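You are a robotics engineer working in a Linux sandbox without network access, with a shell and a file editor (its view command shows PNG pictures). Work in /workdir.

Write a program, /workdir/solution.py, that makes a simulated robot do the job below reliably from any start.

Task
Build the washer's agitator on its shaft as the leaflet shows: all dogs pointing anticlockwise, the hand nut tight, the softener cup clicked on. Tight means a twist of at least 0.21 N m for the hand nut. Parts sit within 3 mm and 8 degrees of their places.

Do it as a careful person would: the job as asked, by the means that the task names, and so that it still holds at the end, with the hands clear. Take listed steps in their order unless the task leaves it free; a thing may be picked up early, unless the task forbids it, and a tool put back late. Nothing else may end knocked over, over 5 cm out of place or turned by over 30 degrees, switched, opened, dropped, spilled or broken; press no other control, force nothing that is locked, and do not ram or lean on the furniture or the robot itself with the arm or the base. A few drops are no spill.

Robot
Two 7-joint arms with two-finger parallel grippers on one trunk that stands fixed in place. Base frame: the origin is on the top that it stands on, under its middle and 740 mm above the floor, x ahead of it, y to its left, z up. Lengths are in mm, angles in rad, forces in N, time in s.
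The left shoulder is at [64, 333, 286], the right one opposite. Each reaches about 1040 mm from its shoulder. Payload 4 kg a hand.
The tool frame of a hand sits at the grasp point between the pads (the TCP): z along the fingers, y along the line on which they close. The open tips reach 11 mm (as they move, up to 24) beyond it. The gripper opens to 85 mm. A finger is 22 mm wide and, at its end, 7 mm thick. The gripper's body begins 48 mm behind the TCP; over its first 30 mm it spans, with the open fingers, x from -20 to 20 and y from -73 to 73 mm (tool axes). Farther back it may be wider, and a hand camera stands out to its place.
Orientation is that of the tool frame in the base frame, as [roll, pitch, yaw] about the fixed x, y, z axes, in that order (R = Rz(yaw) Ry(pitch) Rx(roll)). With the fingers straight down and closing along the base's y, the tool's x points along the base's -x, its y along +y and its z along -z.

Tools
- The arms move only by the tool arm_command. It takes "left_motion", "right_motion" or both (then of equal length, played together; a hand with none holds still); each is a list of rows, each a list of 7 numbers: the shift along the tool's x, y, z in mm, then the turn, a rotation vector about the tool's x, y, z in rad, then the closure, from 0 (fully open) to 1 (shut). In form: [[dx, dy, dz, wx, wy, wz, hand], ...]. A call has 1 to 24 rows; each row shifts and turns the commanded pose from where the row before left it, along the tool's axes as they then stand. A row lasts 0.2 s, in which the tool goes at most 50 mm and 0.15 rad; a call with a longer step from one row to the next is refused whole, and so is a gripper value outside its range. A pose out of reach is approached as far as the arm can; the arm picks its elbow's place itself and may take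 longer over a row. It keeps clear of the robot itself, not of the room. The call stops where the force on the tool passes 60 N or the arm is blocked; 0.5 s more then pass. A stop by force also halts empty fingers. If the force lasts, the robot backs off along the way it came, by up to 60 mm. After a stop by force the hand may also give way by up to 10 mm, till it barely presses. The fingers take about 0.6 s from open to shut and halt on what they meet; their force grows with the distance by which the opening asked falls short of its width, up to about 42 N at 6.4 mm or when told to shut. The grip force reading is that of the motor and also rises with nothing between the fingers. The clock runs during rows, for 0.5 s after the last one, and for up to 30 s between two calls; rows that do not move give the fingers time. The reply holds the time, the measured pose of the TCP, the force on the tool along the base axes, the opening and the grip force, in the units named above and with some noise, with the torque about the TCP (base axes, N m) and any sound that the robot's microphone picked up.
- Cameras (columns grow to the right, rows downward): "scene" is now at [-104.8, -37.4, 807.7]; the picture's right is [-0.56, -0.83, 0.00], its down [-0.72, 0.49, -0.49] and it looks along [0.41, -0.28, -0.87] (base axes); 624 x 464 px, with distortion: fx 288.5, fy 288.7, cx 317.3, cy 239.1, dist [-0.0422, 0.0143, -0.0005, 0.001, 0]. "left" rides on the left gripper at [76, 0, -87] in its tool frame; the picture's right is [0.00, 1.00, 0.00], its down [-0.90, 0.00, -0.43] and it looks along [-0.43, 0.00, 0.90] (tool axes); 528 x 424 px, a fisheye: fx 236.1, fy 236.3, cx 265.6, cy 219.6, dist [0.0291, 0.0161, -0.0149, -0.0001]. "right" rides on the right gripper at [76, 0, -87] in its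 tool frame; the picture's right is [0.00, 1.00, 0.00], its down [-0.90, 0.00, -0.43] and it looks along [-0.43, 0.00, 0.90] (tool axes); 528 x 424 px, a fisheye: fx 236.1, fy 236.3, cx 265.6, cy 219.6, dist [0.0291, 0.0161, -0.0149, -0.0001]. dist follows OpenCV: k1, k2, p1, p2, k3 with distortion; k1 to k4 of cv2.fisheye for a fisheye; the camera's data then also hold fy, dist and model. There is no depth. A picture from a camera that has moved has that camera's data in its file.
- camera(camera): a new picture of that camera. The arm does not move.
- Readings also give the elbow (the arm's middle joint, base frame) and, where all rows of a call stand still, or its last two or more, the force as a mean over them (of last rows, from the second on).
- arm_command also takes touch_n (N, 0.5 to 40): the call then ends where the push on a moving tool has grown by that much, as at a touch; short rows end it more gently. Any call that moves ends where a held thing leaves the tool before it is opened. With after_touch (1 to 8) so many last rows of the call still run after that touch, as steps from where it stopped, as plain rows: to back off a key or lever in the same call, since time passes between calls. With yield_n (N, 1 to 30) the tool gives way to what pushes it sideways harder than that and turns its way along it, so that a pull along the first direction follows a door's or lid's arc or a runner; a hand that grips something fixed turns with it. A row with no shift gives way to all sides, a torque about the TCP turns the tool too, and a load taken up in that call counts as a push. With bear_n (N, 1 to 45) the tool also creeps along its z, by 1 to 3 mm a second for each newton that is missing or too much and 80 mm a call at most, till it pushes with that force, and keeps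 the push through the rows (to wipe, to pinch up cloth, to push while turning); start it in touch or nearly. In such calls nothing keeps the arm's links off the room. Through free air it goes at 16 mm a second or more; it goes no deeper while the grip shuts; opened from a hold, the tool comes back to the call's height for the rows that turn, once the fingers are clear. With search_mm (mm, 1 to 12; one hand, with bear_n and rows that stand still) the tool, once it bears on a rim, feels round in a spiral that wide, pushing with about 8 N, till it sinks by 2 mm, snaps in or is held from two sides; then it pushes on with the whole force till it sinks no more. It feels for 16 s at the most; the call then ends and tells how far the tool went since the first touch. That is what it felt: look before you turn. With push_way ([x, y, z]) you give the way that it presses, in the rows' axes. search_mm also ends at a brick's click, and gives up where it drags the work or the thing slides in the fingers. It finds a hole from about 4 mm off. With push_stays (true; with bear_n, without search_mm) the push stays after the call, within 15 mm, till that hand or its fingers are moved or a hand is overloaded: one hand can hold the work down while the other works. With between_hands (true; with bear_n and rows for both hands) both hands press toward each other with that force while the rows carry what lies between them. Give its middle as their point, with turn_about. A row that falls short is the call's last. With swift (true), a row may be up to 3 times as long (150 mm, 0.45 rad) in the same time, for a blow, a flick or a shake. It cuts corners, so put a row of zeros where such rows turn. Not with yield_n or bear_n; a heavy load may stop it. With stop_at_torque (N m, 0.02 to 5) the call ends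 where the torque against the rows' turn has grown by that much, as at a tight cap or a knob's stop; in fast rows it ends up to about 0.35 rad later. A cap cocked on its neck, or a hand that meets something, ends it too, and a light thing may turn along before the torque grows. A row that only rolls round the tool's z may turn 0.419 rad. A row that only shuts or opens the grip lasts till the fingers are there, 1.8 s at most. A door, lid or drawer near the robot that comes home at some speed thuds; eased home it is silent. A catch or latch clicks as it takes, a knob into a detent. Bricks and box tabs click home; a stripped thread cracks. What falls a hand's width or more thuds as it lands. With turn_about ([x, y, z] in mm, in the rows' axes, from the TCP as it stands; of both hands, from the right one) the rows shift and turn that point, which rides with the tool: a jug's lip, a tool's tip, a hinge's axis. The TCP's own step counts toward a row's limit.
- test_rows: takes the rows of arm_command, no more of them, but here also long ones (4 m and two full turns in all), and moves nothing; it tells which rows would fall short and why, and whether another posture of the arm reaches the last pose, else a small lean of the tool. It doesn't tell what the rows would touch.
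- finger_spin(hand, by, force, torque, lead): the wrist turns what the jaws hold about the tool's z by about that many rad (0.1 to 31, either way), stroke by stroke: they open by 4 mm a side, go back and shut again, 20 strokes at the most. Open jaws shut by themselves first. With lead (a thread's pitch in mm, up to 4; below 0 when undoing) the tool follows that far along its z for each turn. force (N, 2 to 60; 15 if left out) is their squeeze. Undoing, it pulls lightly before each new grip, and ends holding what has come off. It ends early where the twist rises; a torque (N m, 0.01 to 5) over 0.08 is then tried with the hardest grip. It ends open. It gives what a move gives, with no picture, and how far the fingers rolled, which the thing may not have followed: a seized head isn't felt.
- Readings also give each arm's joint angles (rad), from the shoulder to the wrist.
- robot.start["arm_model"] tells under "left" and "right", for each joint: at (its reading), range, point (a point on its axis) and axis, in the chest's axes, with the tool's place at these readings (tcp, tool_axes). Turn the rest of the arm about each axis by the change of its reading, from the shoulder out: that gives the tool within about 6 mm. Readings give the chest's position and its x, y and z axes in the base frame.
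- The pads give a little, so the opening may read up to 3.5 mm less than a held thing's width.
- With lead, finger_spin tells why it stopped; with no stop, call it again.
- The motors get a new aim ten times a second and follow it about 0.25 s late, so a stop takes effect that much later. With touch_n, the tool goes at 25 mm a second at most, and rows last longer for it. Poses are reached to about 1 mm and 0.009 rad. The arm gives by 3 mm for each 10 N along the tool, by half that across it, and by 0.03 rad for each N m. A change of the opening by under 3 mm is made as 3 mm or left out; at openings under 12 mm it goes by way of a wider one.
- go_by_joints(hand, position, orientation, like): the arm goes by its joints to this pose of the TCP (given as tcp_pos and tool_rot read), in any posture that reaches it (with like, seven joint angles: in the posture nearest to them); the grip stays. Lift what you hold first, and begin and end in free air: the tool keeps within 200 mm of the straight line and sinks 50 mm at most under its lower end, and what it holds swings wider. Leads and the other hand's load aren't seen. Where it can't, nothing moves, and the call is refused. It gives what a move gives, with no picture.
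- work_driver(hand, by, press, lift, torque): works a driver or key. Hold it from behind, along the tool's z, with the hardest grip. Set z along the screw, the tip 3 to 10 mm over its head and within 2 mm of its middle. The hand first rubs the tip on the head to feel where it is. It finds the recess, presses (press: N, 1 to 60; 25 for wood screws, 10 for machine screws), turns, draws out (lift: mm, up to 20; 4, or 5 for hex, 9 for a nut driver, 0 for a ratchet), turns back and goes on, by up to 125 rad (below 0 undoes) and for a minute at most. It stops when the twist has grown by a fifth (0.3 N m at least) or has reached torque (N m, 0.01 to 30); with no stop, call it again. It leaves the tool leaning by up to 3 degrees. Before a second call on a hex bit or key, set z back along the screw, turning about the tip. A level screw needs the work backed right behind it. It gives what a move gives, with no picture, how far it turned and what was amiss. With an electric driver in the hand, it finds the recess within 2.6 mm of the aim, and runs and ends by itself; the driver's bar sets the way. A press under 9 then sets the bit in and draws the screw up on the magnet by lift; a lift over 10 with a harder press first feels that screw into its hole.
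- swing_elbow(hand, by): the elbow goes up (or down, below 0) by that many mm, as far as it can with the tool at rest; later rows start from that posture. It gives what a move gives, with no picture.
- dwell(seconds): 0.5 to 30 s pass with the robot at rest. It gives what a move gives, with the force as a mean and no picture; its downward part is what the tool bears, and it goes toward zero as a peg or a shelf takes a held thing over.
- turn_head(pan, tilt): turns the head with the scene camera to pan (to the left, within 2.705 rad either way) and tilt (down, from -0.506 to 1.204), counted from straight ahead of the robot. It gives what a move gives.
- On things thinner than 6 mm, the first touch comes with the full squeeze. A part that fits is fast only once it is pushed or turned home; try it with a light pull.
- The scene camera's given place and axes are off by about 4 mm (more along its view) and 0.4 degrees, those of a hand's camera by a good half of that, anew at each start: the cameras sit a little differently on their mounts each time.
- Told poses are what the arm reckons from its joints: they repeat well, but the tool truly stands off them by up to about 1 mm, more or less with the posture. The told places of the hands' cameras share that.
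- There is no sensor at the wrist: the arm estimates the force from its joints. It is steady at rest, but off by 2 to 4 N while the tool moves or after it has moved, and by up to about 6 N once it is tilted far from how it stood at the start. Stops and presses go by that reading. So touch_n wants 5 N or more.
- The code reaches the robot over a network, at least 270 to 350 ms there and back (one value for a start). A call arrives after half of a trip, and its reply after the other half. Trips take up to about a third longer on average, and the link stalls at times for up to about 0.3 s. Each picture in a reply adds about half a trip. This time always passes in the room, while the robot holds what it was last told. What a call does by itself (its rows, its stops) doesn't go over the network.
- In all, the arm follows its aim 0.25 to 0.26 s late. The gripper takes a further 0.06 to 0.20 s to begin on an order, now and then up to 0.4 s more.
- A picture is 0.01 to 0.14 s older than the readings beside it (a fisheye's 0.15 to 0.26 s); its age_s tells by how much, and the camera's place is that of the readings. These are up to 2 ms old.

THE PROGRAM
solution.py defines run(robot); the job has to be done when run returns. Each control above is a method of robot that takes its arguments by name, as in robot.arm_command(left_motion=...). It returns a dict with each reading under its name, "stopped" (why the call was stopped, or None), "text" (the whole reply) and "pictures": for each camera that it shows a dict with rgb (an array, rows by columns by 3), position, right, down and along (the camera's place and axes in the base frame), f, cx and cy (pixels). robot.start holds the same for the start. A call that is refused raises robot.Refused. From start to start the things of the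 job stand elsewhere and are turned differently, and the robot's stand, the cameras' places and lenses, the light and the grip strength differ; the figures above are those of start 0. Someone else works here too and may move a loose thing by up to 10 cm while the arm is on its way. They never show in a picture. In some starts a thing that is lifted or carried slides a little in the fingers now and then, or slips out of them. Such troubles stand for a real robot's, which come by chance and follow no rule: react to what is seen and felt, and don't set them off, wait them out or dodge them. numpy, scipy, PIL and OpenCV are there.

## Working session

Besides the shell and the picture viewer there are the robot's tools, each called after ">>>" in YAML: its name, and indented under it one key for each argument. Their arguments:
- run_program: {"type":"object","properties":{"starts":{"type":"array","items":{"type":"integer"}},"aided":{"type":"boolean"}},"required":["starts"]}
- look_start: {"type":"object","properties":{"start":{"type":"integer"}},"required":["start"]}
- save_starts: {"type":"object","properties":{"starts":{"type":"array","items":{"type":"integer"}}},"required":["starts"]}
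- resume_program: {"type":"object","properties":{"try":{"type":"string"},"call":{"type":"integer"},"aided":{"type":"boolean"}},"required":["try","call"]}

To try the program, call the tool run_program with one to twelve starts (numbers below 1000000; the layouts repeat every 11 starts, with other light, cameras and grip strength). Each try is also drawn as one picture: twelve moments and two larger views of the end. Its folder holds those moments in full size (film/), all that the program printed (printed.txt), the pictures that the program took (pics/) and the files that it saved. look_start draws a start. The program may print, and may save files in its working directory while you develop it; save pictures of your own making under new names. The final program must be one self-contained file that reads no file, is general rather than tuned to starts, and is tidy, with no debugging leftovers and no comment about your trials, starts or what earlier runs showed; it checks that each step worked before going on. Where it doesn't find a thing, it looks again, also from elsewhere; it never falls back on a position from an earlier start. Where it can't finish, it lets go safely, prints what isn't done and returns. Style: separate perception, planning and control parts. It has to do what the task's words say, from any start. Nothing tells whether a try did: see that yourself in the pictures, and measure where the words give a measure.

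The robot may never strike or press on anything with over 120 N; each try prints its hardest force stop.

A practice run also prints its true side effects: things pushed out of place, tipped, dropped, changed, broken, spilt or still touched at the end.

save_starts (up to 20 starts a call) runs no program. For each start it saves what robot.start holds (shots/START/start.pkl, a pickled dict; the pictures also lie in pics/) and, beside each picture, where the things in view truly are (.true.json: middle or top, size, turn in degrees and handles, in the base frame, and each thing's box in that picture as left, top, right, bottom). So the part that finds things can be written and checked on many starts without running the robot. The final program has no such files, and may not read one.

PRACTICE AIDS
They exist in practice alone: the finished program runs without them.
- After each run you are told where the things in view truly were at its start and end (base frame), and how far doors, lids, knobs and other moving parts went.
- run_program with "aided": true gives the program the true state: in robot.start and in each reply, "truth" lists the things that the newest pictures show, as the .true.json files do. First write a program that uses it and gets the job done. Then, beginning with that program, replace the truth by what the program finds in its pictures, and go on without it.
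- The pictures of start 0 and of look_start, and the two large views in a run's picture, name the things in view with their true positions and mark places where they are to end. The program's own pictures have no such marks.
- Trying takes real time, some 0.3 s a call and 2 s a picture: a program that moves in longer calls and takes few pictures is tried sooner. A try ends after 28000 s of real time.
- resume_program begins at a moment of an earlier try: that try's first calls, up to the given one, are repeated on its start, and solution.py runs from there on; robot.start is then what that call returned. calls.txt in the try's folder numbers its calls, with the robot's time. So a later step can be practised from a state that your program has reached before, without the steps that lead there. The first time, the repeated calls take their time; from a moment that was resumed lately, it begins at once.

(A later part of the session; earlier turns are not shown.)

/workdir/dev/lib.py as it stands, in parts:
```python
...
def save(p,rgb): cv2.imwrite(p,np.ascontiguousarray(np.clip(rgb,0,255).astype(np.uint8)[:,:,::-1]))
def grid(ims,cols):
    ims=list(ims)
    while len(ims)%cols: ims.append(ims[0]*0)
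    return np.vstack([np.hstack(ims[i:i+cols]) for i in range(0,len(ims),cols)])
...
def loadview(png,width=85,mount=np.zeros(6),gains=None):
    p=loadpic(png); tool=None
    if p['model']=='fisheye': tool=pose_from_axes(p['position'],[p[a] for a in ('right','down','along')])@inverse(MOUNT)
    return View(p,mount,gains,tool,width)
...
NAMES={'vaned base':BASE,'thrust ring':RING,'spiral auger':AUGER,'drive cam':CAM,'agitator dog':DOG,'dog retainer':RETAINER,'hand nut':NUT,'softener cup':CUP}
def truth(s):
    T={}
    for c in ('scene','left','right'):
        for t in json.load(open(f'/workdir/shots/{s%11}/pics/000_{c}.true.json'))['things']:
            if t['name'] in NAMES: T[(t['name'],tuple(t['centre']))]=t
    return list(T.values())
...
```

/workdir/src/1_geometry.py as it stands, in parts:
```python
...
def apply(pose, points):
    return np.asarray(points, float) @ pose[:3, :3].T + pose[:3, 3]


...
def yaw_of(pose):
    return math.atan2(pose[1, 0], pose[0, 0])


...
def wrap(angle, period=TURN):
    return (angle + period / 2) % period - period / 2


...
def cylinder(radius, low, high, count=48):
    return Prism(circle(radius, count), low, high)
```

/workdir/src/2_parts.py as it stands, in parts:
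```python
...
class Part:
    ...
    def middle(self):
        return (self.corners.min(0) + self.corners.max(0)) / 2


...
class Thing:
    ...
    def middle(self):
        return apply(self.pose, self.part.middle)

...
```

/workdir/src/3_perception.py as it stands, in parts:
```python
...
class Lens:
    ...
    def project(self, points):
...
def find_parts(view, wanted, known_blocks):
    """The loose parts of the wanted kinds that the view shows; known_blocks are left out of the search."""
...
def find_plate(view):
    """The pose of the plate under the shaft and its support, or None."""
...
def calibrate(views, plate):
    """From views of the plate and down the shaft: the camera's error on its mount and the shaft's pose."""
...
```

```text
    r 132.1 [389.8, -169.2, 292.7] [-3.14, -0.002, 0.524] F [-0.5, -1.8, 0.0] w 52.2 
    r 136.2 [7.5, 137.9, 364.0] [3.14, 0.0, 1.569] F [-0.3, -0.6, 0.3] w 52.2 joints
    r 137.9 [8.7, 137.7, 199.5] [3.14, 0.002, 1.566] F [-1.3, -1.5, -0.8] w 52.2 
    r 141.4 [8.4, 137.7, 363.9] [3.14, -0.004, 1.567] F [-1.0, -0.8, -0.1] w 52.2

start 14: the program ran to its end; ended at 143 s after 75 calls; force stops 0; side effects: none; picture: runs/020_start14/film.png
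truly, at the start (base frame, mm): vaned base middle [165.0, -662.0, 83.0], turned 125.0 degrees; thrust ring middle [410.0, -284.0, 4.0], turned 130.0 degrees; spiral auger middle [143.0, -9.0, 47.0], turned 75.0 degrees; drive cam middle [375.0, -30.0, 12.0], turned -21.0 degrees; agitator dog middle [420.0, 94.0, 9.0], turned -39.0 degrees; agitator dog middle [341.0, 123.0, 9.0], turned 106.0 degrees; agitator dog middle [249.0, -42.0, 9.0], turned 9.0 degrees; agitator dog middle [392.0, 185.0, 9.0], turned -180.0 degrees; dog retainer middle [387.0, -425.0, 8.0], turned 17.0 degrees; hand nut middle [390.0, -169.0, 9.0], turned -172.0 degrees; softener cup middle [8.0, 138.0, 48.0], turned 0.0 degrees
truly, at the end (base frame, mm): vaned base middle [165.0, -662.0, 83.0], turned 125.0 degrees; thrust ring middle [410.0, -284.0, 4.0], turned 130.0 degrees; spiral auger middle [143.0, -9.0, 47.0], turned 75.0 degrees; drive cam middle [375.0, -30.0, 12.0], turned -21.0 degrees; agitator dog middle [420.0, 94.0, 9.0], turned -39.0 degrees; agitator dog middle [341.0, 123.0, 9.0], turned 106.0 degrees; agitator dog middle [249.0, -42.0, 9.0], turned 9.0 degrees; agitator dog middle [392.0, 185.0, 9.0], turned -180.0 degrees; dog retainer middle [387.0, -425.0, 8.0], turned 17.0 degrees; hand nut middle [390.0, -169.0, 9.0], turned -172.0 degrees; softener cup middle [8.0, 138.0, 48.0], turned 0.0 degrees
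64(100.4))
    r 82.1 [359.6, -353.8, 287.1] [3.141, 0.0, 0.0] F [1.0, 1.0, -0.5] w 20.0 
    r 87.0 [173.1, -49.1, 365.4] [3.138, -0.001, 1.306] F [1.6, 0.4, -0.9] w 20.0 joints
    r 88.7 [173.4, -50.3, 200.0] [3.14, 0.002, 1.305] F [0.8, 0.5, 0.7] w 20.0 
    r 92.2 [173.2, -49.9, 366.0] [3.14, -0.006, 1.307] F [0.6, 0.2, -1.2] w 20.0 
drive cam [361. -70.] ('right', 45, 0.1, np.float64(37.7))
    r 93.7 [173.5, -49.8, 365.6] [3.14, -0.002, 1.305] F [1.2, 0.2, -0.9] w 35.2 
    r 96.1 [361.0, -70.2, 302.1] [3.14, -0.002, 0.785] F [-0.7, 1.4, 0.0] w 35.2 joints
    r 97.7 [361.3, -70.4, 137.2] [3.14, 0.002, 0.785] F [0.4, 0.2, -0.3] w 35.2 
    r 101.4 [360.6, -70.4, 303.3] [3.14, -0.004, 0.785] F [1.9, 1.0, -0.3] w 35.2 
dog [317. 151.] ('right', 68, 0.1, np.float64(34.5))
    r 102.9 [360.7, -70.3, 302.9] [3.14, -0.002, 0.785] F [1.8, 0.8, -0.4] w 25.3 
    r 105.3 [317.2, 151.1, 298.8] [-3.14, 0.004, 1.188] F [-0.6, 0.5, -0.8] w 25.3 joints
    r 107.1 [317.6, 151.0, 134.3] [-3.138, 0.002, 1.186] F [1.2, 0.1, -0.7] w 25.3 
    r 110.8 [316.7, 151.4, 300.0] [-3.138, -0.002, 1.187] F [0.2, 0.6, -0.9] w 25.3 
dog [233. -79.] ('right', 91, 10.7, np.float64(34.5))
dog [ 369. -261.] ('right', 80, 1.2, np.float64(34.5))
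dog [ 241. -114.] ('right', 9, 13.9, np.float64(38.0))
retainer [ 428. -520.] ('right', -30, 0.0, np.float64(29.7))
    r 112.4 [317.1, 151.4, 299.5] [-3.138, 0.0, 1.187] F [0.1, 0.9, -0.6] w 38.1 
    r 117.3 [427.8, -520.7, 294.8] [-3.138, 0.002, -0.522] F [1.0, 1.4, -0.6] w 38.1 joints
    r 119.0 [427.8, -519.7, 129.9] [-3.138, 0.004, -0.522] F [1.4, 1.2, 0.1] w 38.1 
    r 122.5 [427.9, -520.4, 294.6] [-3.138, -0.002, -0.52] F [0.1, 0.1, -1.3] w 38.1 
hand nut [ 402. -169.] ('right', 30, 0.1, np.float64(27.7))
    r 124.2 [428.1, -520.5, 294.9] [-3.138, 0.002, -0.522] F [-0.2, 1.0, 0.0] w 46.0 
    r 127.5 [402.0, -168.7, 292.4] [-3.138, -0.001, 0.522] F [1.7, 0.6, 0.0] w 46.0 joints
    r 129.3 [401.9, -169.7, 127.7] [-3.136, 0.0, 0.522] F [0.5, 0.1, -0.6] w 46.0 
    r 133.0 [402.2, -169.0, 292.6] [3.141, -0.002, 0.521] F [1.5, 0.9, -1.7] w 46.0 
softener cup [165. 180.] ('right', 75, 0.1, np.float64(99.2))
    r 134.6 [402.1, -169.1, 292.3] [3.141, 0.0, 0.521] F [1.3, 0.7, -1.2] w 51.9 
    r 138.0 [164.3, 179.9, 363.8] [3.14, 0.003, 1.307] F [0.6, -0.1, -0.3] w 51.9 joints
    r 139.7 [165.4, 180.5, 199.1] [3.142, 0.003, 1.307] F [1.5, 1.3, 0.0] w 51.9 
    r 143.2 [165.0, 179.7, 364.3] [3.141, 0.0, 1.307] F [1.9, 1.1, -1.3] w 51.9

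start 16: the program ran to its end; ended at 145 s after 75 calls; force stops 0; side effects: none; picture: runs/020_start16/film.png
truly, at the start (base frame, mm): vaned base middle [205.0, -593.0, 83.0], turned -146.0 degrees; thrust ring middle [360.0, -354.0, 4.0], turned 2.0 degrees; spiral auger middle [130.0, -38.0, 47.0], turned 87.0 degrees; drive cam middle [361.0, -70.0, 12.0], turned -74.0 degrees; agitator dog middle [320.0, 158.0, 9.0], turned -22.0 degrees; agitator dog middle [233.0, -72.0, 9.0], turned 1.0 degrees; agitator dog middle [368.0, -268.0, 9.0], turned 170.0 degrees; agitator dog middle [234.0, -115.0, 9.0], turned 99.0 degrees; dog retainer middle [428.0, -520.0, 8.0], turned 14.0 degrees; hand nut middle [402.0, -169.0, 9.0], turned -39.0 degrees; softener cup middle [165.0, 180.0, 48.0], turned -9.0 degrees
truly, at the end (base frame, mm): vaned base middle [205.0, -593.0, 83.0], turned -146.0 degrees; thrust ring middle [360.0, -354.0, 4.0], turned 2.0 degrees; spiral auger middle [130.0, -38.0, 47.0], turned 87.0 degrees; drive cam middle [361.0, -70.0, 12.0], turned -74.0 degrees; agitator dog middle [320.0, 158.0, 9.0], turned -22.0 degrees; agitator dog middle [233.0, -72.0, 9.0], turned 1.0 degrees; agitator dog middle [368.0, -268.0, 9.0], turned 170.0 degrees; agitator dog middle [234.0, -115.0, 9.0], turned 99.0 degrees; dog retainer middle [428.0, -520.0, 8.0], turned 14.0 degrees; hand nut middle [402.0, -169.0, 9.0], turned -39.0 degrees; softener cup middle [165.0, 180.0, 48.0], turned -9.0 degrees
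.0, np.float64(100.4))
    r 81.7 [323.0, -409.2, 286.9] [-3.14, -0.002, -0.783] F [-1.2, 1.3, 1.2] w 19.7 
    r 86.5 [203.7, -57.1, 365.2] [3.138, -0.003, 1.047] F [-0.5, 1.1, 0.0] w 19.7 joints
    r 88.2 [202.9, -57.3, 200.0] [3.142, 0.002, 1.047] F [0.5, 0.1, 1.7] w 19.7 
    r 91.8 [204.0, -57.6, 365.8] [-3.142, -0.005, 1.046] F [0.5, 0.9, 0.9] w 19.7 
drive cam [321. -45.] ('right', 45, 0.0, np.float64(37.7))
    r 93.3 [203.6, -57.5, 365.5] [-3.141, -0.002, 1.045] F [0.6, 1.2, 1.0] w 34.8 
    r 96.4 [321.2, -45.1, 302.1] [3.14, 0.002, 0.787] F [-0.5, 0.4, 1.7] w 34.3 joints
    r 98.1 [321.0, -45.2, 137.8] [3.14, 0.004, 0.789] F [-0.3, 1.1, 1.7] w 34.3 
    r 101.6 [320.6, -44.6, 303.1] [3.14, -0.002, 0.789] F [0.4, 1.0, 1.8] w 34.3 
dog [ 70. 111.] ('right', 105, 0.3, np.float64(34.5))
    r 103.3 [320.7, -44.4, 302.8] [3.14, 0.002, 0.789] F [0.3, 0.7, 1.8] w 24.5 
    r 106.1 [70.0, 111.0, 299.2] [-3.142, 0.002, 1.835] F [0.0, 0.2, 2.0] w 24.5 joints
    r 107.7 [69.9, 111.4, 134.8] [-3.142, 0.002, 1.833] F [1.5, 0.3, 1.9] w 24.5 
    r 111.3 [69.9, 110.7, 299.4] [3.141, -0.002, 1.833] F [0.0, 1.7, 1.0] w 24.5 
dog [ 379. -220.] ('right', -16, 0.6, np.float64(34.5))
dog [317. 218.] ('right', 141, 1.3, np.float64(34.5))
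dog [ 409. -110.] ('right', -2, 0.6, np.float64(34.5))
retainer [ 378. -551.] ('right', -30, 0.1, np.float64(29.7))
    r 113.1 [69.8, 110.9, 299.6] [3.141, 0.0, 1.833] F [0.3, 1.8, 1.4] w 37.7 
    r 119.6 [378.3, -551.5, 294.6] [3.142, 0.002, -0.522] F [-0.2, 1.2, 1.4] w 37.7 joints
    r 121.4 [377.6, -551.0, 129.5] [3.142, 0.002, -0.52] F [0.2, 0.3, 1.4] w 37.7 
    r 124.8 [377.8, -550.8, 295.2] [3.142, -0.002, -0.52] F [0.7, 1.1, 0.5] w 37.7 
hand nut [ 401. -276.] ('right', 15, 0.1, np.float64(27.7))
    r 126.4 [378.1, -550.7, 294.7] [-3.141, 0.002, -0.52] F [0.7, 1.2, 0.9] w 45.6 
    r 129.4 [400.6, -275.4, 292.8] [-3.142, 0.002, 0.264] F [0.2, 0.3, 0.6] w 45.6 joints
    r 131.0 [400.8, -275.8, 127.0] [-3.14, 0.005, 0.262] F [-0.1, 1.1, 1.7] w 45.6 
    r 134.4 [400.6, -276.3, 292.8] [-3.14, -0.002, 0.262] F [0.2, -0.1, 0.4] w 45.6 
softener cup [417.  99.] ('right', 45, 0.1, np.float64(99.2))
    r 136.1 [400.9, -276.2, 292.5] [-3.14, 0.002, 0.262] F [0.1, -0.2, 1.0] w 51.6 
    r 139.6 [416.3, 99.4, 364.1] [3.14, 0.004, 0.782] F [0.0, 0.0, 1.8] w 51.6 joints
    r 141.2 [416.9, 98.8, 199.9] [-3.141, 0.004, 0.782] F [1.1, 1.0, 1.5] w 51.6 
    r 144.6 [417.6, 99.0, 364.3] [3.142, 0.0, 0.782] F [-0.8, 0.9, 1.1] w 51.6

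start 17: the program ran to its end; ended at 147 s after 75 calls; force stops 0; side effects: none; picture: runs/020_start17/film.png
truly, at the start (base frame, mm): vaned base middle [197.0, -617.0, 83.0], turned -38.0 degrees; thrust ring middle [399.0, -327.0, 4.0], turned 79.0 degrees; spiral auger middle [60.0, 146.0, 47.0], turned 24.0 degrees; drive cam middle [312.0, -41.0, 12.0], turned -152.0 degrees; agitator dog middle [393.0, -179.0, 9.0], turned -138.0 degrees; agitator dog middle [406.0, -39.0, 9.0], turned -32.0 degrees; agitator dog middle [379.0, -224.0, 9.0], turned 121.0 degrees; agitator dog middle [318.0, 133.0, 9.0], turned -94.0 degrees; dog retainer middle [406.0, -446.0, 8.0], turned -12.0 degrees; hand nut middle [82.0, -74.0, 9.0], turned -141.0 degrees; softener cup middle [221.0, 105.0, 48.0], turned -10.0 degrees
truly, at the end (base frame, mm): vaned base middle [197.0, -617.0, 83.0], turned -38.0 degrees; thrust ring middle [399.0, -327.0, 4.0], turned 79.0 degrees; spiral auger middle [60.0, 146.0, 47.0], turned 24.0 degrees; drive cam middle [312.0, -41.0, 12.0], turned -152.0 degrees; agitator dog middle [393.0, -179.0, 9.0], turned -138.0 degrees; agitator dog middle [406.0, -39.0, 9.0], turned -32.0 degrees; agitator dog middle [379.0, -224.0, 9.0], turned 121.0 degrees; agitator dog middle [318.0, 133.0, 9.0], turned -94.0 degrees; dog retainer middle [406.0, -446.0, 8.0], turned -12.0 degrees; hand nut middle [82.0, -74.0, 9.0], turned -141.0 degrees; softener cup middle [221.0, 105.0, 48.0], turned -10.0 degrees
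p.float64(100.4))
    r 82.3 [360.2, -353.7, 286.4] [-3.14, 0.0, 0.0] F [-0.7, 0.5, 1.6] w 20.0 
    r 87.2 [173.5, -49.0, 365.7] [3.14, -0.001, 1.305] F [1.0, -0.5, -0.1] w 20.0 joints
    r 88.8 [173.0, -49.4, 200.8] [3.141, 0.003, 1.308] F [-0.5, 0.4, 1.0] w 20.0 
    r 92.7 [173.5, -49.0, 365.5] [3.139, -0.001, 1.307] F [0.8, -0.8, -0.8] w 20.0 
drive cam [361. -70.] ('right', 45, 0.1, np.float64(37.7))
    r 94.2 [173.0, -49.2, 365.6] [3.139, 0.0, 1.307] F [0.4, -0.6, -0.4] w 34.8 
    r 98.8 [361.1, -70.3, 302.6] [-3.136, -0.002, 0.787] F [-0.4, -1.2, 0.6] w 34.8 joints
    r 100.5 [361.3, -70.1, 137.4] [3.14, 0.004, 0.787] F [0.5, -0.5, 1.2] w 34.8 
    r 104.0 [360.5, -69.7, 303.1] [3.138, -0.002, 0.789] F [0.1, -0.9, -0.3] w 34.8 
dog [317. 151.] ('right', 68, 0.1, np.float64(34.5))
    r 105.5 [360.8, -69.6, 302.7] [3.14, -0.001, 0.789] F [0.1, -0.9, -0.1] w 24.9 
    r 108.1 [316.7, 151.1, 299.4] [3.14, 0.004, 1.182] F [-0.1, 0.3, 0.0] w 24.9 joints
    r 109.7 [317.4, 151.6, 135.3] [3.14, 0.0, 1.19] F [-1.1, -0.1, 0.1] w 24.9 
    r 114.0 [317.6, 151.8, 298.7] [3.14, 0.0, 1.19] F [0.4, -0.4, 0.1] w 24.9 
dog [233. -79.] ('right', 91, 10.7, np.float64(34.5))
dog [ 369. -261.] ('right', 80, 1.2, np.float64(34.5))
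dog [ 241. -114.] ('right', 9, 13.9, np.float64(38.0))
retainer [ 428. -520.] ('right', -30, 0.0, np.float64(29.7))
    r 116.4 [317.3, 150.8, 299.9] [3.14, -0.002, 1.19] F [0.2, 0.3, 0.3] w 38.0 
    r 121.3 [427.8, -520.2, 294.8] [-3.138, 0.0, -0.525] F [-0.3, 0.0, 0.1] w 38.0 joints
    r 123.0 [427.8, -519.7, 129.7] [-3.138, 0.003, -0.526] F [1.5, -0.2, 1.4] w 38.0 
    r 126.5 [428.1, -520.8, 294.9] [-3.14, -0.003, -0.524] F [0.1, -0.4, 0.8] w 38.0 
hand nut [ 402. -169.] ('right', 30, 0.1, np.float64(27.7))
    r 128.2 [428.3, -520.8, 294.4] [-3.138, 0.0, -0.525] F [0.5, -0.1, 1.6] w 46.1 
    r 131.5 [401.5, -168.8, 292.7] [3.138, -0.004, 0.522] F [0.2, 0.3, 1.5] w 46.1 joints
    r 133.2 [402.1, -169.3, 127.8] [3.14, 0.0, 0.52] F [0.1, -1.0, 2.0] w 46.1 
    r 136.8 [401.8, -168.5, 292.5] [3.141, -0.004, 0.52] F [0.7, -0.3, 0.3] w 46.1 
softener cup [165. 180.] ('right', 75, 0.1, np.float64(99.2))
    r 138.3 [401.8, -168.8, 292.3] [-3.142, 0.0, 0.52] F [0.4, -0.2, 0.7] w 51.9 
    r 141.8 [164.6, 180.3, 364.2] [3.139, 0.001, 1.305] F [-0.3, -0.2, 1.0] w 51.9 joints
    r 143.4 [165.1, 180.2, 199.2] [3.141, 0.001, 1.305] F [0.0, -0.6, 1.9] w 51.9 
    r 146.9 [164.9, 179.5, 364.7] [3.142, -0.002, 1.304] F [0.7, 0.3, 0.2] w 51.9

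start 18: the program ran to its end; ended at 142 s after 75 calls; force stops 0; side effects: none; picture: runs/020_start18/film.png
truly, at the start (base frame, mm): vaned base middle [182.0, -548.0, 83.0], turned 146.0 degrees; thrust ring middle [391.0, -313.0, 4.0], turned 47.0 degrees; spiral auger middle [193.0, 15.0, 47.0], turned 82.0 degrees; drive cam middle [408.0, 29.0, 12.0], turned -17.0 degrees; agitator dog middle [358.0, -75.0, 9.0], turned -13.0 degrees; agitator dog middle [355.0, 164.0, 9.0], turned 73.0 degrees; agitator dog middle [209.0, 170.0, 9.0], turned 32.0 degrees; agitator dog middle [392.0, 227.0, 9.0], turned 38.0 degrees; dog retainer middle [396.0, -446.0, 8.0], turned 124.0 degrees; hand nut middle [314.0, 41.0, 9.0], turned 133.0 degrees; softener cup middle [114.0, 170.0, 48.0], turned -19.0 degrees
truly, at the end (base frame, mm): vaned base middle [182.0, -548.0, 83.0], turned 146.0 degrees; thrust ring middle [391.0, -313.0, 4.0], turned 47.0 degrees; spiral auger middle [193.0, 15.0, 47.0], turned 82.0 degrees; drive cam middle [408.0, 29.0, 12.0], turned -17.0 degrees; agitator dog middle [358.0, -75.0, 9.0], turned -13.0 degrees; agitator dog middle [355.0, 164.0, 9.0], turned 73.0 degrees; agitator dog middle [209.0, 170.0, 9.0], turned 32.0 degrees; agitator dog middle [392.0, 227.0, 9.0], turned 38.0 degrees; dog retainer middle [396.0, -446.0, 8.0], turned 124.0 degrees; hand nut middle [314.0, 41.0, 9.0], turned 133.0 degrees; softener cup middle [114.0, 170.0, 48.0], turned -19.0 degrees
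r 81.5 [394.9, -274.6, 287.0] [3.14, 0.0, 0.26] F [-0.7, -0.8, 0.5] w 20.0 
    r 85.1 [182.9, -14.1, 365.8] [3.142, -0.002, 1.309] F [0.0, -2.3, 0.6] w 20.0 joints
    r 86.7 [183.4, -15.0, 200.2] [-3.139, 0.002, 1.309] F [-1.1, -1.3, 0.8] w 20.0 
    r 90.2 [182.9, -14.5, 366.1] [3.142, -0.005, 1.307] F [-0.7, -1.2, 0.5] w 20.0 
drive cam [363. -62.] ('right', 45, 0.1, np.float64(37.7))
    r 91.9 [183.0, -14.6, 365.6] [-3.142, -0.002, 1.309] F [-1.0, -1.3, 0.8] w 35.1 
    r 94.1 [363.3, -62.2, 302.2] [-3.138, 0.005, 0.786] F [-0.8, -1.0, 0.1] w 35.1 joints
    r 95.7 [363.0, -62.3, 138.1] [-3.14, 0.007, 0.787] F [-0.5, -1.5, 0.7] w 35.1 
    r 99.1 [362.9, -62.4, 303.3] [3.141, -0.004, 0.787] F [-0.7, -0.5, 0.5] w 35.1 
dog [362. 140.] ('right', 114, 1.0, np.float64(34.5))
    r 100.6 [363.1, -62.1, 302.8] [3.141, -0.002, 0.787] F [-0.6, -0.6, 0.6] w 25.1 
    r 104.4 [362.3, 140.3, 299.9] [-3.142, 0.004, 1.986] F [-0.9, -1.9, 0.4] w 25.1 joints
    r 106.1 [361.4, 140.5, 135.2] [-3.142, 0.004, 1.985] F [0.2, -0.9, 1.4] w 25.1 
    r 109.6 [361.8, 140.0, 299.7] [3.14, 0.002, 1.986] F [0.2, -0.1, -0.3] w 25.1 
dog [266.  31.] ('right', 130, 1.2, np.float64(34.5))
dog [288. 154.] ('right', 146, 1.4, np.float64(34.5))
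dog [ 213. -100.] ('right', 4, 5.9, np.float64(34.5))
retainer [ 403. -519.] ('right', -30, 0.0, np.float64(29.7))
    r 111.2 [361.8, 140.1, 299.5] [3.14, 0.004, 1.986] F [0.2, 0.2, 0.1] w 38.1 
    r 115.9 [402.8, -519.4, 294.3] [3.14, 0.002, -0.529] F [-0.1, -0.4, 0.6] w 38.1 joints
    r 117.5 [403.0, -519.1, 129.5] [3.138, 0.004, -0.527] F [-0.1, -1.2, 1.0] w 38.1 
    r 121.0 [402.1, -518.9, 294.6] [3.138, 0.0, -0.529] F [0.1, -1.9, 0.2] w 38.1 
hand nut [272. -56.] ('right', 45, 0.1, np.float64(27.7))
    r 122.7 [402.5, -519.1, 294.3] [3.138, 0.002, -0.527] F [0.1, -1.8, 0.4] w 45.9 
    r 127.2 [272.1, -55.6, 292.8] [-3.14, 0.004, 0.789] F [0.4, -1.9, -0.5] w 45.9 joints
    r 128.8 [271.9, -56.4, 127.7] [-3.14, 0.007, 0.789] F [-0.9, -1.3, -0.6] w 45.9 
    r 132.2 [271.8, -56.2, 292.9] [-3.138, 0.002, 0.789] F [1.7, -1.2, -0.4] w 45.9 
softener cup [121. 194.] ('right', 60, 0.4, np.float64(99.2))
    r 133.9 [272.4, -56.4, 292.6] [-3.138, 0.003, 0.789] F [1.0, -1.5, 0.2] w 52.1 
    r 137.0 [120.6, 193.5, 364.1] [3.14, 0.003, 1.049] F [0.5, -2.2, -0.1] w 52.1 joints
    r 138.6 [120.6, 193.9, 199.5] [3.14, 0.005, 1.049] F [0.3, -1.0, 1.2] w 52.1 
    r 142.2 [120.8, 193.8, 364.4] [3.142, 0.003, 1.049] F [-1.0, -0.8, -0.1] w 52.1

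start 19: the program ran to its end; ended at 141 s after 75 calls; force stops 0; side effects: none; picture: runs/020_start19/film.png
truly, at the start (base frame, mm): vaned base middle [206.0, -544.0, 83.0], turned 99.0 degrees; thrust ring middle [394.0, -278.0, 4.0], turned 162.0 degrees; spiral auger middle [193.0, -77.0, 47.0], turned -73.0 degrees; drive cam middle [357.0, -29.0, 12.0], turned 16.0 degrees; agitator dog middle [396.0, -152.0, 9.0], turned -62.0 degrees; agitator dog middle [334.0, 75.0, 9.0], turned -130.0 degrees; agitator dog middle [311.0, 136.0, 9.0], turned -62.0 degrees; agitator dog middle [68.0, -62.0, 9.0], turned 179.0 degrees; dog retainer middle [395.0, -461.0, 8.0], turned -153.0 degrees; hand nut middle [402.0, 168.0, 9.0], turned 115.0 degrees; softener cup middle [122.0, 194.0, 48.0], turned 62.0 degrees
truly, at the end (base frame, mm): vaned base middle [206.0, -544.0, 83.0], turned 99.0 degrees; thrust ring middle [394.0, -278.0, 4.0], turned 162.0 degrees; spiral auger middle [193.0, -77.0, 47.0], turned -73.0 degrees; drive cam middle [357.0, -29.0, 12.0], turned 16.0 degrees; agitator dog middle [396.0, -152.0, 9.0], turned -62.0 degrees; agitator dog middle [334.0, 75.0, 9.0], turned -130.0 degrees; agitator dog middle [311.0, 136.0, 9.0], turned -62.0 degrees; agitator dog middle [68.0, -62.0, 9.0], turned 179.0 degrees; dog retainer middle [395.0, -461.0, 8.0], turned -153.0 degrees; hand nut middle [402.0, 168.0, 9.0], turned 115.0 degrees; softener cup middle [122.0, 194.0, 48.0], turned 62.0 degrees
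)
    r 81.1 [395.4, -274.8, 286.6] [3.141, 0.0, 0.258] F [0.6, 0.8, 0.1] w 20.0 
    r 84.6 [182.9, -14.6, 365.4] [-3.138, -0.002, 1.309] F [-0.4, -1.1, 0.5] w 20.0 joints
    r 86.2 [183.0, -14.8, 200.7] [-3.138, 0.0, 1.309] F [-1.5, -0.2, -0.8] w 20.0 
    r 89.7 [183.0, -14.7, 365.3] [-3.138, -0.005, 1.307] F [-0.5, -0.1, -1.5] w 20.0 
drive cam [363. -62.] ('right', 45, 0.1, np.float64(37.7))
    r 91.3 [183.0, -14.8, 365.1] [-3.138, -0.002, 1.307] F [-0.8, -0.1, -1.6] w 34.8 
    r 93.6 [363.0, -62.1, 302.7] [-3.141, -0.002, 0.785] F [-2.4, 0.6, -0.8] w 34.8 joints
    r 95.2 [362.9, -62.2, 137.7] [-3.14, 0.003, 0.785] F [0.0, 0.9, -1.8] w 34.8 
    r 98.8 [362.7, -62.2, 302.9] [-3.141, -0.002, 0.785] F [0.4, -0.3, -0.5] w 34.8 
dog [362. 140.] ('right', 114, 1.0, np.float64(34.5))
    r 100.2 [362.9, -62.4, 302.6] [-3.14, 0.0, 0.785] F [-0.1, -0.3, -0.8] w 24.8 
    r 103.9 [361.6, 140.5, 299.2] [-3.14, 0.003, 1.992] F [-0.9, 0.0, -1.0] w 24.8 joints
    r 105.5 [362.1, 140.3, 135.1] [3.14, 0.002, 1.99] F [0.2, 0.2, -0.8] w 24.8 
    r 109.0 [362.3, 140.1, 299.6] [3.14, 0.0, 1.99] F [0.4, 0.8, -2.6] w 24.8 
dog [266.  31.] ('right', 130, 1.2, np.float64(34.5))
dog [288. 154.] ('right', 146, 1.4, np.float64(34.5))
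dog [ 213. -100.] ('right', 4, 4.5, np.float64(34.5))
retainer [ 403. -519.] ('right', -30, 0.0, np.float64(29.7))
    r 110.5 [362.3, 140.2, 299.2] [3.14, 0.0, 1.99] F [0.6, 0.6, -1.8] w 38.0 
    r 115.3 [402.3, -519.2, 294.4] [-3.14, -0.002, -0.522] F [0.7, -1.0, -0.7] w 38.0 joints
    r 116.9 [402.4, -519.4, 130.2] [-3.14, 0.0, -0.52] F [-0.2, -0.7, 1.5] w 38.0 
    r 120.2 [402.9, -519.0, 294.6] [-3.14, -0.003, -0.522] F [-1.4, 1.0, -1.1] w 38.0 
hand nut [272. -56.] ('right', 45, 0.1, np.float64(27.7))
    r 121.8 [402.7, -519.0, 294.7] [-3.14, -0.002, -0.52] F [-1.6, 1.1, -0.5] w 46.0 
    r 126.3 [272.0, -55.8, 293.0] [3.14, 0.0, 0.785] F [-1.3, 0.2, -0.9] w 46.0 joints
    r 127.9 [271.9, -56.6, 128.1] [3.14, 0.004, 0.785] F [-1.0, -0.1, -1.0] w 46.0 
    r 131.4 [271.8, -56.2, 292.7] [3.142, -0.002, 0.784] F [-1.7, 1.5, -2.3] w 46.0 
softener cup [121. 194.] ('right', 60, 0.4, np.float64(99.2))
    r 132.9 [271.9, -56.0, 292.5] [3.14, 0.0, 0.785] F [-1.4, 1.5, -2.2] w 52.0 
    r 136.0 [120.6, 194.1, 363.8] [3.137, 0.002, 1.047] F [-1.3, -1.7, -2.3] w 52.0 joints
    r 137.6 [121.3, 193.8, 199.5] [3.138, 0.002, 1.047] F [0.4, 0.7, -0.9] w 52.0 
    r 141.0 [121.5, 193.7, 364.3] [3.138, -0.002, 1.046] F [-1.1, -0.3, -3.1] w 52.0

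start 20: the program ran to its end; ended at 145 s after 75 calls; force stops 0; side effects: none; picture: runs/020_start20/film.png
truly, at the start (base frame, mm): vaned base middle [165.0, -526.0, 83.0], turned 177.0 degrees; thrust ring middle [399.0, -286.0, 4.0], turned 17.0 degrees; spiral auger middle [152.0, -24.0, 47.0], turned 95.0 degrees; drive cam middle [340.0, -35.0, 12.0], turned -62.0 degrees; agitator dog middle [357.0, 105.0, 9.0], turned -8.0 degrees; agitator dog middle [348.0, 179.0, 9.0], turned -146.0 degrees; agitator dog middle [356.0, -121.0, 9.0], turned -49.0 degrees; agitator dog middle [278.0, 79.0, 9.0], turned 50.0 degrees; dog retainer middle [357.0, -398.0, 8.0], turned 16.0 degrees; hand nut middle [381.0, -209.0, 9.0], turned 174.0 degrees; softener cup middle [180.0, 170.0, 48.0], turned 15.0 degrees
truly, at the end (base frame, mm): vaned base middle [165.0, -526.0, 83.0], turned 177.0 degrees; thrust ring middle [399.0, -286.0, 4.0], turned 17.0 degrees; spiral auger middle [152.0, -24.0, 47.0], turned 95.0 degrees; drive cam middle [340.0, -35.0, 12.0], turned -62.0 degrees; agitator dog middle [357.0, 105.0, 9.0], turned -8.0 degrees; agitator dog middle [348.0, 179.0, 9.0], turned -146.0 degrees; agitator dog middle [356.0, -121.0, 9.0], turned -49.0 degrees; agitator dog middle [278.0, 79.0, 9.0], turned 50.0 degrees; dog retainer middle [357.0, -398.0, 8.0], turned 16.0 degrees; hand nut middle [381.0, -209.0, 9.0], turned 174.0 degrees; softener cup middle [180.0, 170.0, 48.0], turned 15.0 degrees
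loat64(100.4))
    r 83.5 [395.3, -274.9, 286.6] [3.141, 0.0, 0.262] F [2.2, 2.0, -0.4] w 20.0 
    r 87.2 [182.7, -14.9, 365.7] [3.138, -0.004, 1.307] F [2.8, -0.2, -1.4] w 20.0 joints
    r 89.0 [182.5, -15.0, 199.9] [3.14, 0.0, 1.305] F [1.6, 0.9, 1.3] w 20.0 
    r 92.4 [183.2, -14.8, 365.7] [3.141, -0.003, 1.307] F [2.3, 0.4, -2.1] w 20.0 
drive cam [363. -62.] ('right', 45, 0.1, np.float64(37.7))
    r 93.9 [183.1, -14.8, 365.4] [-3.142, 0.0, 1.307] F [2.1, 0.5, -1.6] w 35.2 
    r 95.8 [363.4, -62.2, 302.1] [3.141, 0.003, 0.787] F [1.0, 0.7, 1.4] w 35.2 joints
    r 97.4 [362.9, -62.2, 137.7] [-3.138, 0.002, 0.785] F [0.6, -0.2, -0.3] w 35.2 
    r 101.0 [363.2, -62.2, 302.9] [-3.138, -0.005, 0.787] F [2.3, 1.5, -2.6] w 35.2 
dog [362. 140.] ('right', 114, 1.0, np.float64(34.5))
    r 102.8 [363.1, -61.9, 302.5] [-3.138, -0.002, 0.785] F [2.4, 1.8, -2.3] w 25.2 
    r 106.5 [361.4, 140.6, 299.3] [3.14, 0.004, 1.99] F [2.0, 1.8, -2.0] w 25.2 joints
    r 108.2 [362.6, 141.0, 134.8] [3.14, 0.004, 1.988] F [0.9, 1.8, 1.1] w 25.2 
    r 111.7 [361.5, 140.4, 299.2] [3.138, 0.002, 1.988] F [2.1, 0.8, -1.5] w 25.2 
dog [266.  31.] ('right', 130, 1.2, np.float64(34.5))
dog [288. 154.] ('right', 146, 1.4, np.float64(34.5))
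dog [ 213. -100.] ('right', 4, 13.1, np.float64(34.5))
retainer [ 403. -519.] ('right', -30, 0.0, np.float64(29.7))
    r 113.3 [361.6, 140.7, 299.2] [3.14, 0.004, 1.988] F [1.2, 0.8, -0.7] w 38.0 
    r 118.0 [402.8, -519.4, 294.8] [-3.142, -0.002, -0.524] F [1.1, 1.4, -0.8] w 38.0 joints
    r 119.7 [402.5, -518.9, 129.3] [3.14, 0.0, -0.522] F [4.2, -1.4, 0.4] w 38.0 
    r 123.2 [402.6, -518.1, 295.4] [-3.141, -0.005, -0.522] F [2.2, -0.7, -0.3] w 38.0 
hand nut [272. -56.] ('right', 45, 0.1, np.float64(27.7))
    r 124.8 [402.9, -518.5, 295.0] [-3.141, -0.002, -0.522] F [2.2, -0.6, -0.3] w 46.0 
    r 129.3 [271.4, -56.1, 292.5] [-3.141, 0.002, 0.787] F [3.8, 1.3, 0.1] w 46.0 joints
    r 130.9 [272.4, -56.3, 128.3] [3.142, 0.005, 0.785] F [2.1, 1.4, 0.1] w 46.0 
    r 134.4 [271.7, -55.9, 292.9] [3.141, 0.0, 0.787] F [2.6, 0.6, -3.1] w 46.0 
softener cup [121. 194.] ('right', 60, 0.4, np.float64(99.2))
    r 136.3 [271.9, -55.8, 292.7] [3.141, 0.002, 0.787] F [2.6, 0.5, -3.1] w 52.0 
    r 139.4 [120.8, 193.9, 363.7] [3.141, 0.002, 1.047] F [1.8, 1.3, -0.4] w 52.0 joints
    r 141.0 [121.2, 193.2, 199.2] [3.141, 0.002, 1.047] F [2.6, 1.3, 0.1] w 52.0 
    r 144.5 [120.6, 193.9, 364.2] [-3.14, -0.002, 1.047] F [0.4, 1.7, -1.9] w 52.0

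start 21: the program ran to its end; ended at 143 s after 75 calls; force stops 0; side effects: none; picture: runs/020_start21/film.png
truly, at the start (base frame, mm): vaned base middle [188.0, -579.0, 83.0], turned 164.0 degrees; thrust ring middle [395.0, -275.0, 4.0], turned 166.0 degrees; spiral auger middle [140.0, -3.0, 47.0], turned 89.0 degrees; drive cam middle [363.0, -62.0, 12.0], turned 166.0 degrees; agitator dog middle [359.0, 147.0, 9.0], turned 24.0 degrees; agitator dog middle [261.0, 37.0, 9.0], turned 40.0 degrees; agitator dog middle [282.0, 158.0, 9.0], turned 56.0 degrees; agitator dog middle [206.0, -101.0, 9.0], turned 94.0 degrees; dog retainer middle [403.0, -519.0, 8.0], turned -129.0 degrees; hand nut middle [272.0, -56.0, 9.0], turned -70.0 degrees; softener cup middle [121.0, 194.0, 48.0], turned 163.0 degrees
truly, at the end (base frame, mm): vaned base middle [188.0, -579.0, 83.0], turned 164.0 degrees; thrust ring middle [395.0, -275.0, 4.0], turned 166.0 degrees; spiral auger middle [140.0, -3.0, 47.0], turned 89.0 degrees; drive cam middle [363.0, -62.0, 12.0], turned 166.0 degrees; agitator dog middle [359.0, 147.0, 9.0], turned 24.0 degrees; agitator dog middle [261.0, 37.0, 9.0], turned 40.0 degrees; agitator dog middle [282.0, 158.0, 9.0], turned 56.0 degrees; agitator dog middle [206.0, -101.0, 9.0], turned 94.0 degrees; dog retainer middle [403.0, -519.0, 8.0], turned -129.0 degrees; hand nut middle [272.0, -56.0, 9.0], turned -70.0 degrees; softener cup middle [121.0, 194.0, 48.0], turned 163.0 degrees
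at64(100.4))
    r 83.8 [409.9, -283.7, 286.6] [-3.14, 0.0, 0.26] F [-0.7, -0.8, 0.9] w 19.5 
    r 87.5 [185.8, -20.6, 365.6] [-3.14, 0.0, 1.305] F [0.7, -1.8, 1.1] w 19.5 joints
    r 89.1 [186.7, -20.4, 200.2] [-3.14, 0.004, 1.306] F [0.1, -2.0, 1.7] w 19.5 
    r 92.6 [186.2, -21.2, 364.9] [-3.14, -0.004, 1.303] F [-0.1, 0.0, -0.8] w 19.5 
drive cam [375. -30.] ('right', 45, 0.0, np.float64(37.7))
    r 94.4 [186.5, -20.2, 365.4] [-3.14, 0.0, 1.314] F [-0.1, -0.2, -0.7] w 34.6 
    r 96.6 [374.9, -30.1, 302.2] [3.138, -0.002, 0.785] F [-1.7, -1.1, 1.4] w 34.6 joints
    r 98.3 [375.3, -29.9, 137.6] [3.138, 0.0, 0.785] F [-1.6, -0.9, 2.0] w 34.6 
    r 101.9 [374.9, -30.0, 302.7] [3.138, -0.002, 0.785] F [0.9, -0.1, 0.5] w 34.6 
dog [415.  88.] ('right', 51, 0.0, np.float64(34.5))
    r 103.4 [374.9, -30.0, 302.7] [3.138, -0.002, 0.785] F [0.9, 0.0, 0.7] w 24.4 
    r 105.5 [415.0, 88.3, 299.2] [-3.14, 0.002, 0.894] F [0.0, -0.2, 0.4] w 24.8 joints
    r 107.2 [415.9, 88.2, 134.3] [-3.14, 0.002, 0.892] F [-0.4, -1.4, 1.5] w 24.8 
    r 110.8 [415.4, 88.4, 299.5] [-3.14, -0.002, 0.894] F [-0.6, -0.3, -0.5] w 24.8 
dog [348. 125.] ('right', 16, 0.7, np.float64(34.5))
dog [250. -49.] ('right', 99, 7.7, np.float64(34.5))
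dog [392. 192.] ('right', 90, 0.6, np.float64(34.5))
retainer [ 387. -425.] ('right', -15, 0.0, np.float64(29.7))
    r 112.4 [415.3, 88.4, 299.9] [-3.14, 0.0, 0.894] F [-0.8, -0.6, 0.0] w 37.6 
    r 116.3 [386.9, -425.1, 294.6] [3.138, -0.002, -0.264] F [0.2, 0.4, 1.4] w 37.6 joints
    r 118.0 [387.4, -425.0, 129.3] [3.138, 0.003, -0.262] F [-0.4, -0.5, 2.8] w 37.6 
    r 121.6 [387.0, -424.9, 294.7] [3.138, -0.004, -0.262] F [-0.1, -0.9, -0.7] w 37.6 
hand nut [ 390. -169.] ('right', 30, 0.1, np.float64(27.7))
    r 123.4 [387.2, -424.9, 294.7] [3.138, -0.002, -0.262] F [-0.2, -0.8, -0.8] w 45.5 
    r 126.3 [389.6, -168.8, 292.6] [3.138, 0.0, 0.525] F [1.6, -0.5, -0.1] w 45.5 joints
    r 128.0 [389.7, -168.8, 127.7] [3.14, 0.002, 0.524] F [-1.1, -1.5, 2.0] w 45.5 
    r 131.6 [390.3, -169.1, 292.7] [3.14, -0.002, 0.522] F [-0.9, -1.3, 1.2] w 45.5 
softener cup [  8. 138.] ('right', 90, 0.1, np.float64(99.2))
    r 133.2 [389.9, -168.9, 292.3] [3.14, 0.0, 0.524] F [-0.9, -1.6, 1.3] w 51.5 
    r 137.3 [7.6, 137.8, 364.0] [3.136, 0.002, 1.569] F [1.1, -0.8, 1.1] w 51.5 joints
    r 138.9 [7.8, 137.8, 199.3] [3.138, 0.004, 1.567] F [0.8, -1.1, 1.3] w 51.5 
    r 142.5 [7.6, 137.9, 364.7] [3.138, -0.002, 1.567] F [-0.6, 0.5, 1.5] w 51.5
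```

```bash
cd /workdir; cat > src/0_debug.py <<'E'
def note(*words):
    with open("trace.txt", "a") as f: print(*words, file=f)
def trace(arm, tag=""):
    r = arm.reading; h = arm.side
    extra = [l for l in r['text'].split('\n') if not l.startswith(('left', 'right', 'chest', 'head', 't:', 'truth'))]
    note('   ', h[0], r['t'], r[h + '_tcp_pos'], r[h + '_tool_rot'], 'F', r[h + '_contact_force'], 'w', r[h + '_grip_width'], tag or '', *[e[:90] for e in extra])
E
cd dev; cat > t6.py <<'E'
from lib import *
import collections
st=collections.defaultdict(list); t0=time.time(); n=0
for d in sorted(glob.glob('../runs/020_*')):
    s=int(d.split('start')[1]); fs=[f for f in sorted(glob.glob(d+'/pics/*_right.png')) if '000_' not in f]
    v0=loadview(fs[0]); pl=find_plate(v0); vs=[loadview(f,gains=v0.gains) for f in fs[:8]]
    m,sh,su=calibrate(vs,pl[0]); print(s,round(pl[1],2),m[:3].round(2),(m[3:]*1000).round(1),sh[:2,3].round(2),round(yaw_of(sh)/DEG,2),round(su,2))
    T=truth(s); seen=set()
    for i,f in enumerate(fs[:3]+fs[8:]):
        v=loadview(f,85 if i<3 else 45,m,v0.gains); n+=1
        F=find_parts(v,list(LEAFLET_ORDER),ROBOT_BLOCKS+[apply(sh,cylinder(9,0,231,8).corners)])
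        for t in F:
            c=[q for q in T if NAMES[q['name']] is t.part]; dd=[np.hypot(*(t.middle[:2]-q['centre'][:2])) for q in c]
            if min(dd)>15: print('   FALSE',f[-13:],t.part.name,t.middle.round(),round(t.merit,2))
            else:
                q=c[int(np.argmin(dd))]; dy=wrap(yaw_of(t.pose)-q['yaw']*DEG,TURN/t.part.symmetry)/DEG if t.part.symmetry else 0
                st[t.part.name,i<3].append((min(dd),t.merit,abs(dy)))
                if i<3: seen.add(tuple(q['centre']))
    print('   missed in survey:',[(q['name'],q['centre'][:2]) for q in T if tuple(q['centre']) not in seen])
for k,v in sorted(st.items()): print(k,len(v),np.percentile(v,[10,50,90],axis=0).T.round(2).tolist())
print((time.time()-t0)/n)
E
python3 t6.py
```

```text
11 0.89 [0.51 0.9  4.74] [-2.   3.4 -0. ] [ 199.88 -251.1 ] 0.04 0.89
   missed in survey: []
12 0.9 [0.32 0.23 2.54] [-1.3 -0.8  4.3] [ 197.88 -250.92] -0.14 0.89
   missed in survey: []
13 0.89 [-0.16 -0.67 -1.85] [-4.  -3.8 -2.7] [ 200.54 -250.6 ] 0.04 0.87
   FALSE 065_right.png hand nut [122. 141.   8.] 0.63
   missed in survey: []
14 0.89 [-1.05 -0.96 -1.16] [-2.4  6.4  2.4] [ 200.76 -250.27] 0.02 0.89
   FALSE 057_right.png dog [354. 131.   9.] 0.61
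   FALSE 087_right.png vaned base [35.  8. 82.] 0.56
   missed in survey: []
16 0.87 [ 0.01  0.06 -1.7 ] [-0.4  1.2 -0.6] [ 201.12 -250.65] 0.02 0.86
   missed in survey: []
17 0.89 [ 0.35  3.21 -0.24] [ 1.  -0.8 -1.1] [ 200.   -250.48] -0.07 0.88
   FALSE 041_right.png hand nut [  21. -373.    8.] 0.61
   FALSE 065_right.png hand nut [ 411. -320.    8.] 0.55
   FALSE 072_right.png vaned base [-45. 101.  82.] 0.58
   FALSE 072_right.png hand nut [313.  17.   8.] 0.58
   FALSE 087_right.png hand nut [194.  57.   8.] 0.55
   missed in survey: []
18 0.89 [ 2.58 -0.03  2.71] [-4.4 -4.7  4.4] [ 198.8  -250.68] 0.07 0.89
   FALSE 072_right.png vaned base [148. -73.  82.] 0.58
   missed in survey: [('drive cam', [408.0, 29.0])]
19 0.79 [ 0.51 -0.2   5.59] [-3.7 -1.   5.7] [ 199.54 -250.52] -0.16 0.86
   FALSE 049_right.png hand nut [ 86. 135.   8.] 0.64
   missed in survey: []
20 0.76 [ 0.89 -0.27 -4.03] [-4.9  6.3 -5. ] [ 200.06 -249.08] 0.16 0.86
   FALSE 065_right.png hand nut [149. 121.   8.] 0.62
   missed in survey: []
21 0.89 [ 0.73  0.79 -1.67] [-6.4  3.2  2.6] [ 198.84 -250.44] 0.03 0.89
   FALSE 087_right.png vaned base [34. 16. 82.] 0.55
   missed in survey: []
('auger', False) 25 [[0.68, 1.78, 2.49], [0.63, 0.82, 0.91], [0.0, 0.0, 0.0]]
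('auger', True) 22 [[0.72, 1.61, 2.61], [0.66, 0.8, 0.97], [0.0, 0.0, 0.0]]
('dog', False) 197 [[0.59, 1.82, 5.05], [0.72, 0.92, 1.0], [0.33, 1.49, 12.68]]
('dog', True) 105 [[0.51, 1.59, 3.1], [0.71, 0.88, 1.0], [0.43, 1.77, 8.88]]
('drive cam', False) 51 [[0.45, 1.89, 4.67], [0.75, 0.85, 1.0], [0.49, 2.9, 25.92]]
('drive cam', True) 25 [[0.92, 1.28, 3.07], [0.88, 1.0, 1.0], [1.4, 7.54, 37.23]]
('hand nut', False) 49 [[0.71, 1.56, 2.35], [0.75, 0.97, 1.0], [0.0, 0.0, 0.0]]
('hand nut', True) 30 [[0.65, 1.25, 2.37], [0.89, 1.0, 1.0], [0.0, 0.0, 0.0]]
('retainer', False) 44 [[1.03, 2.22, 6.19], [0.91, 1.0, 1.0], [0.0, 0.0, 0.0]]
('retainer', True) 30 [[1.0, 2.13, 3.88], [1.0, 1.0, 1.0], [0.0, 0.0, 0.0]]
('softener cup', False) 34 [[0.6, 1.22, 3.0], [0.63, 0.83, 0.94], [0.0, 0.0, 0.0]]
('softener cup', True) 28 [[0.57, 1.49, 2.83], [0.83, 0.88, 0.9], [0.0, 0.0, 0.0]]
('thrust ring', False) 50 [[0.9, 1.66, 3.96], [0.64, 0.93, 0.99], [0.0, 0.0, 0.0]]
('thrust ring', True) 30 [[0.66, 2.01, 4.71], [0.66, 0.91, 0.99], [0.0, 0.0, 0.0]]
('vaned base', False) 15 [[0.48, 1.33, 6.7], [0.65, 0.91, 1.0], [0.73, 6.46, 26.49]]
('vaned base', True) 30 [[0.7, 2.31, 6.43], [0.96, 0.98, 1.0], [0.88, 16.67, 42.76]]
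0.6862360369075429
```

```bash
cd /workdir/dev; cat > t7.py <<'E'
from lib import *
ims=[]
for s in (11,13,17,20):
    d=f'../runs/020_start{s}'; fs=[f for f in sorted(glob.glob(d+'/pics/*_right.png')) if '000_' not in f]
    v0=loadview(fs[0]); pl=find_plate(v0); vs=[loadview(f,gains=v0.gains) for f in fs[:8]]
    m,sh,su=calibrate(vs,pl[0])
    for f in (fs[3],fs[4],fs[5],fs[7]):
        v=loadview(f,85,m,v0.gains); c=v.lens.project(apply(sh,[0,0,200])); k=3.5
        M=np.array([[k,0,140-k*c[0]],[0,k,140-k*c[1]]]); ims.append(cv2.warpAffine(np.clip(v.rgb,0,255).astype(np.uint8),M,(280,280),flags=cv2.INTER_CUBIC))
save('../tmp/a.png',grid(ims,4))
E
python3 t7.py
```

```text
(no output)
```

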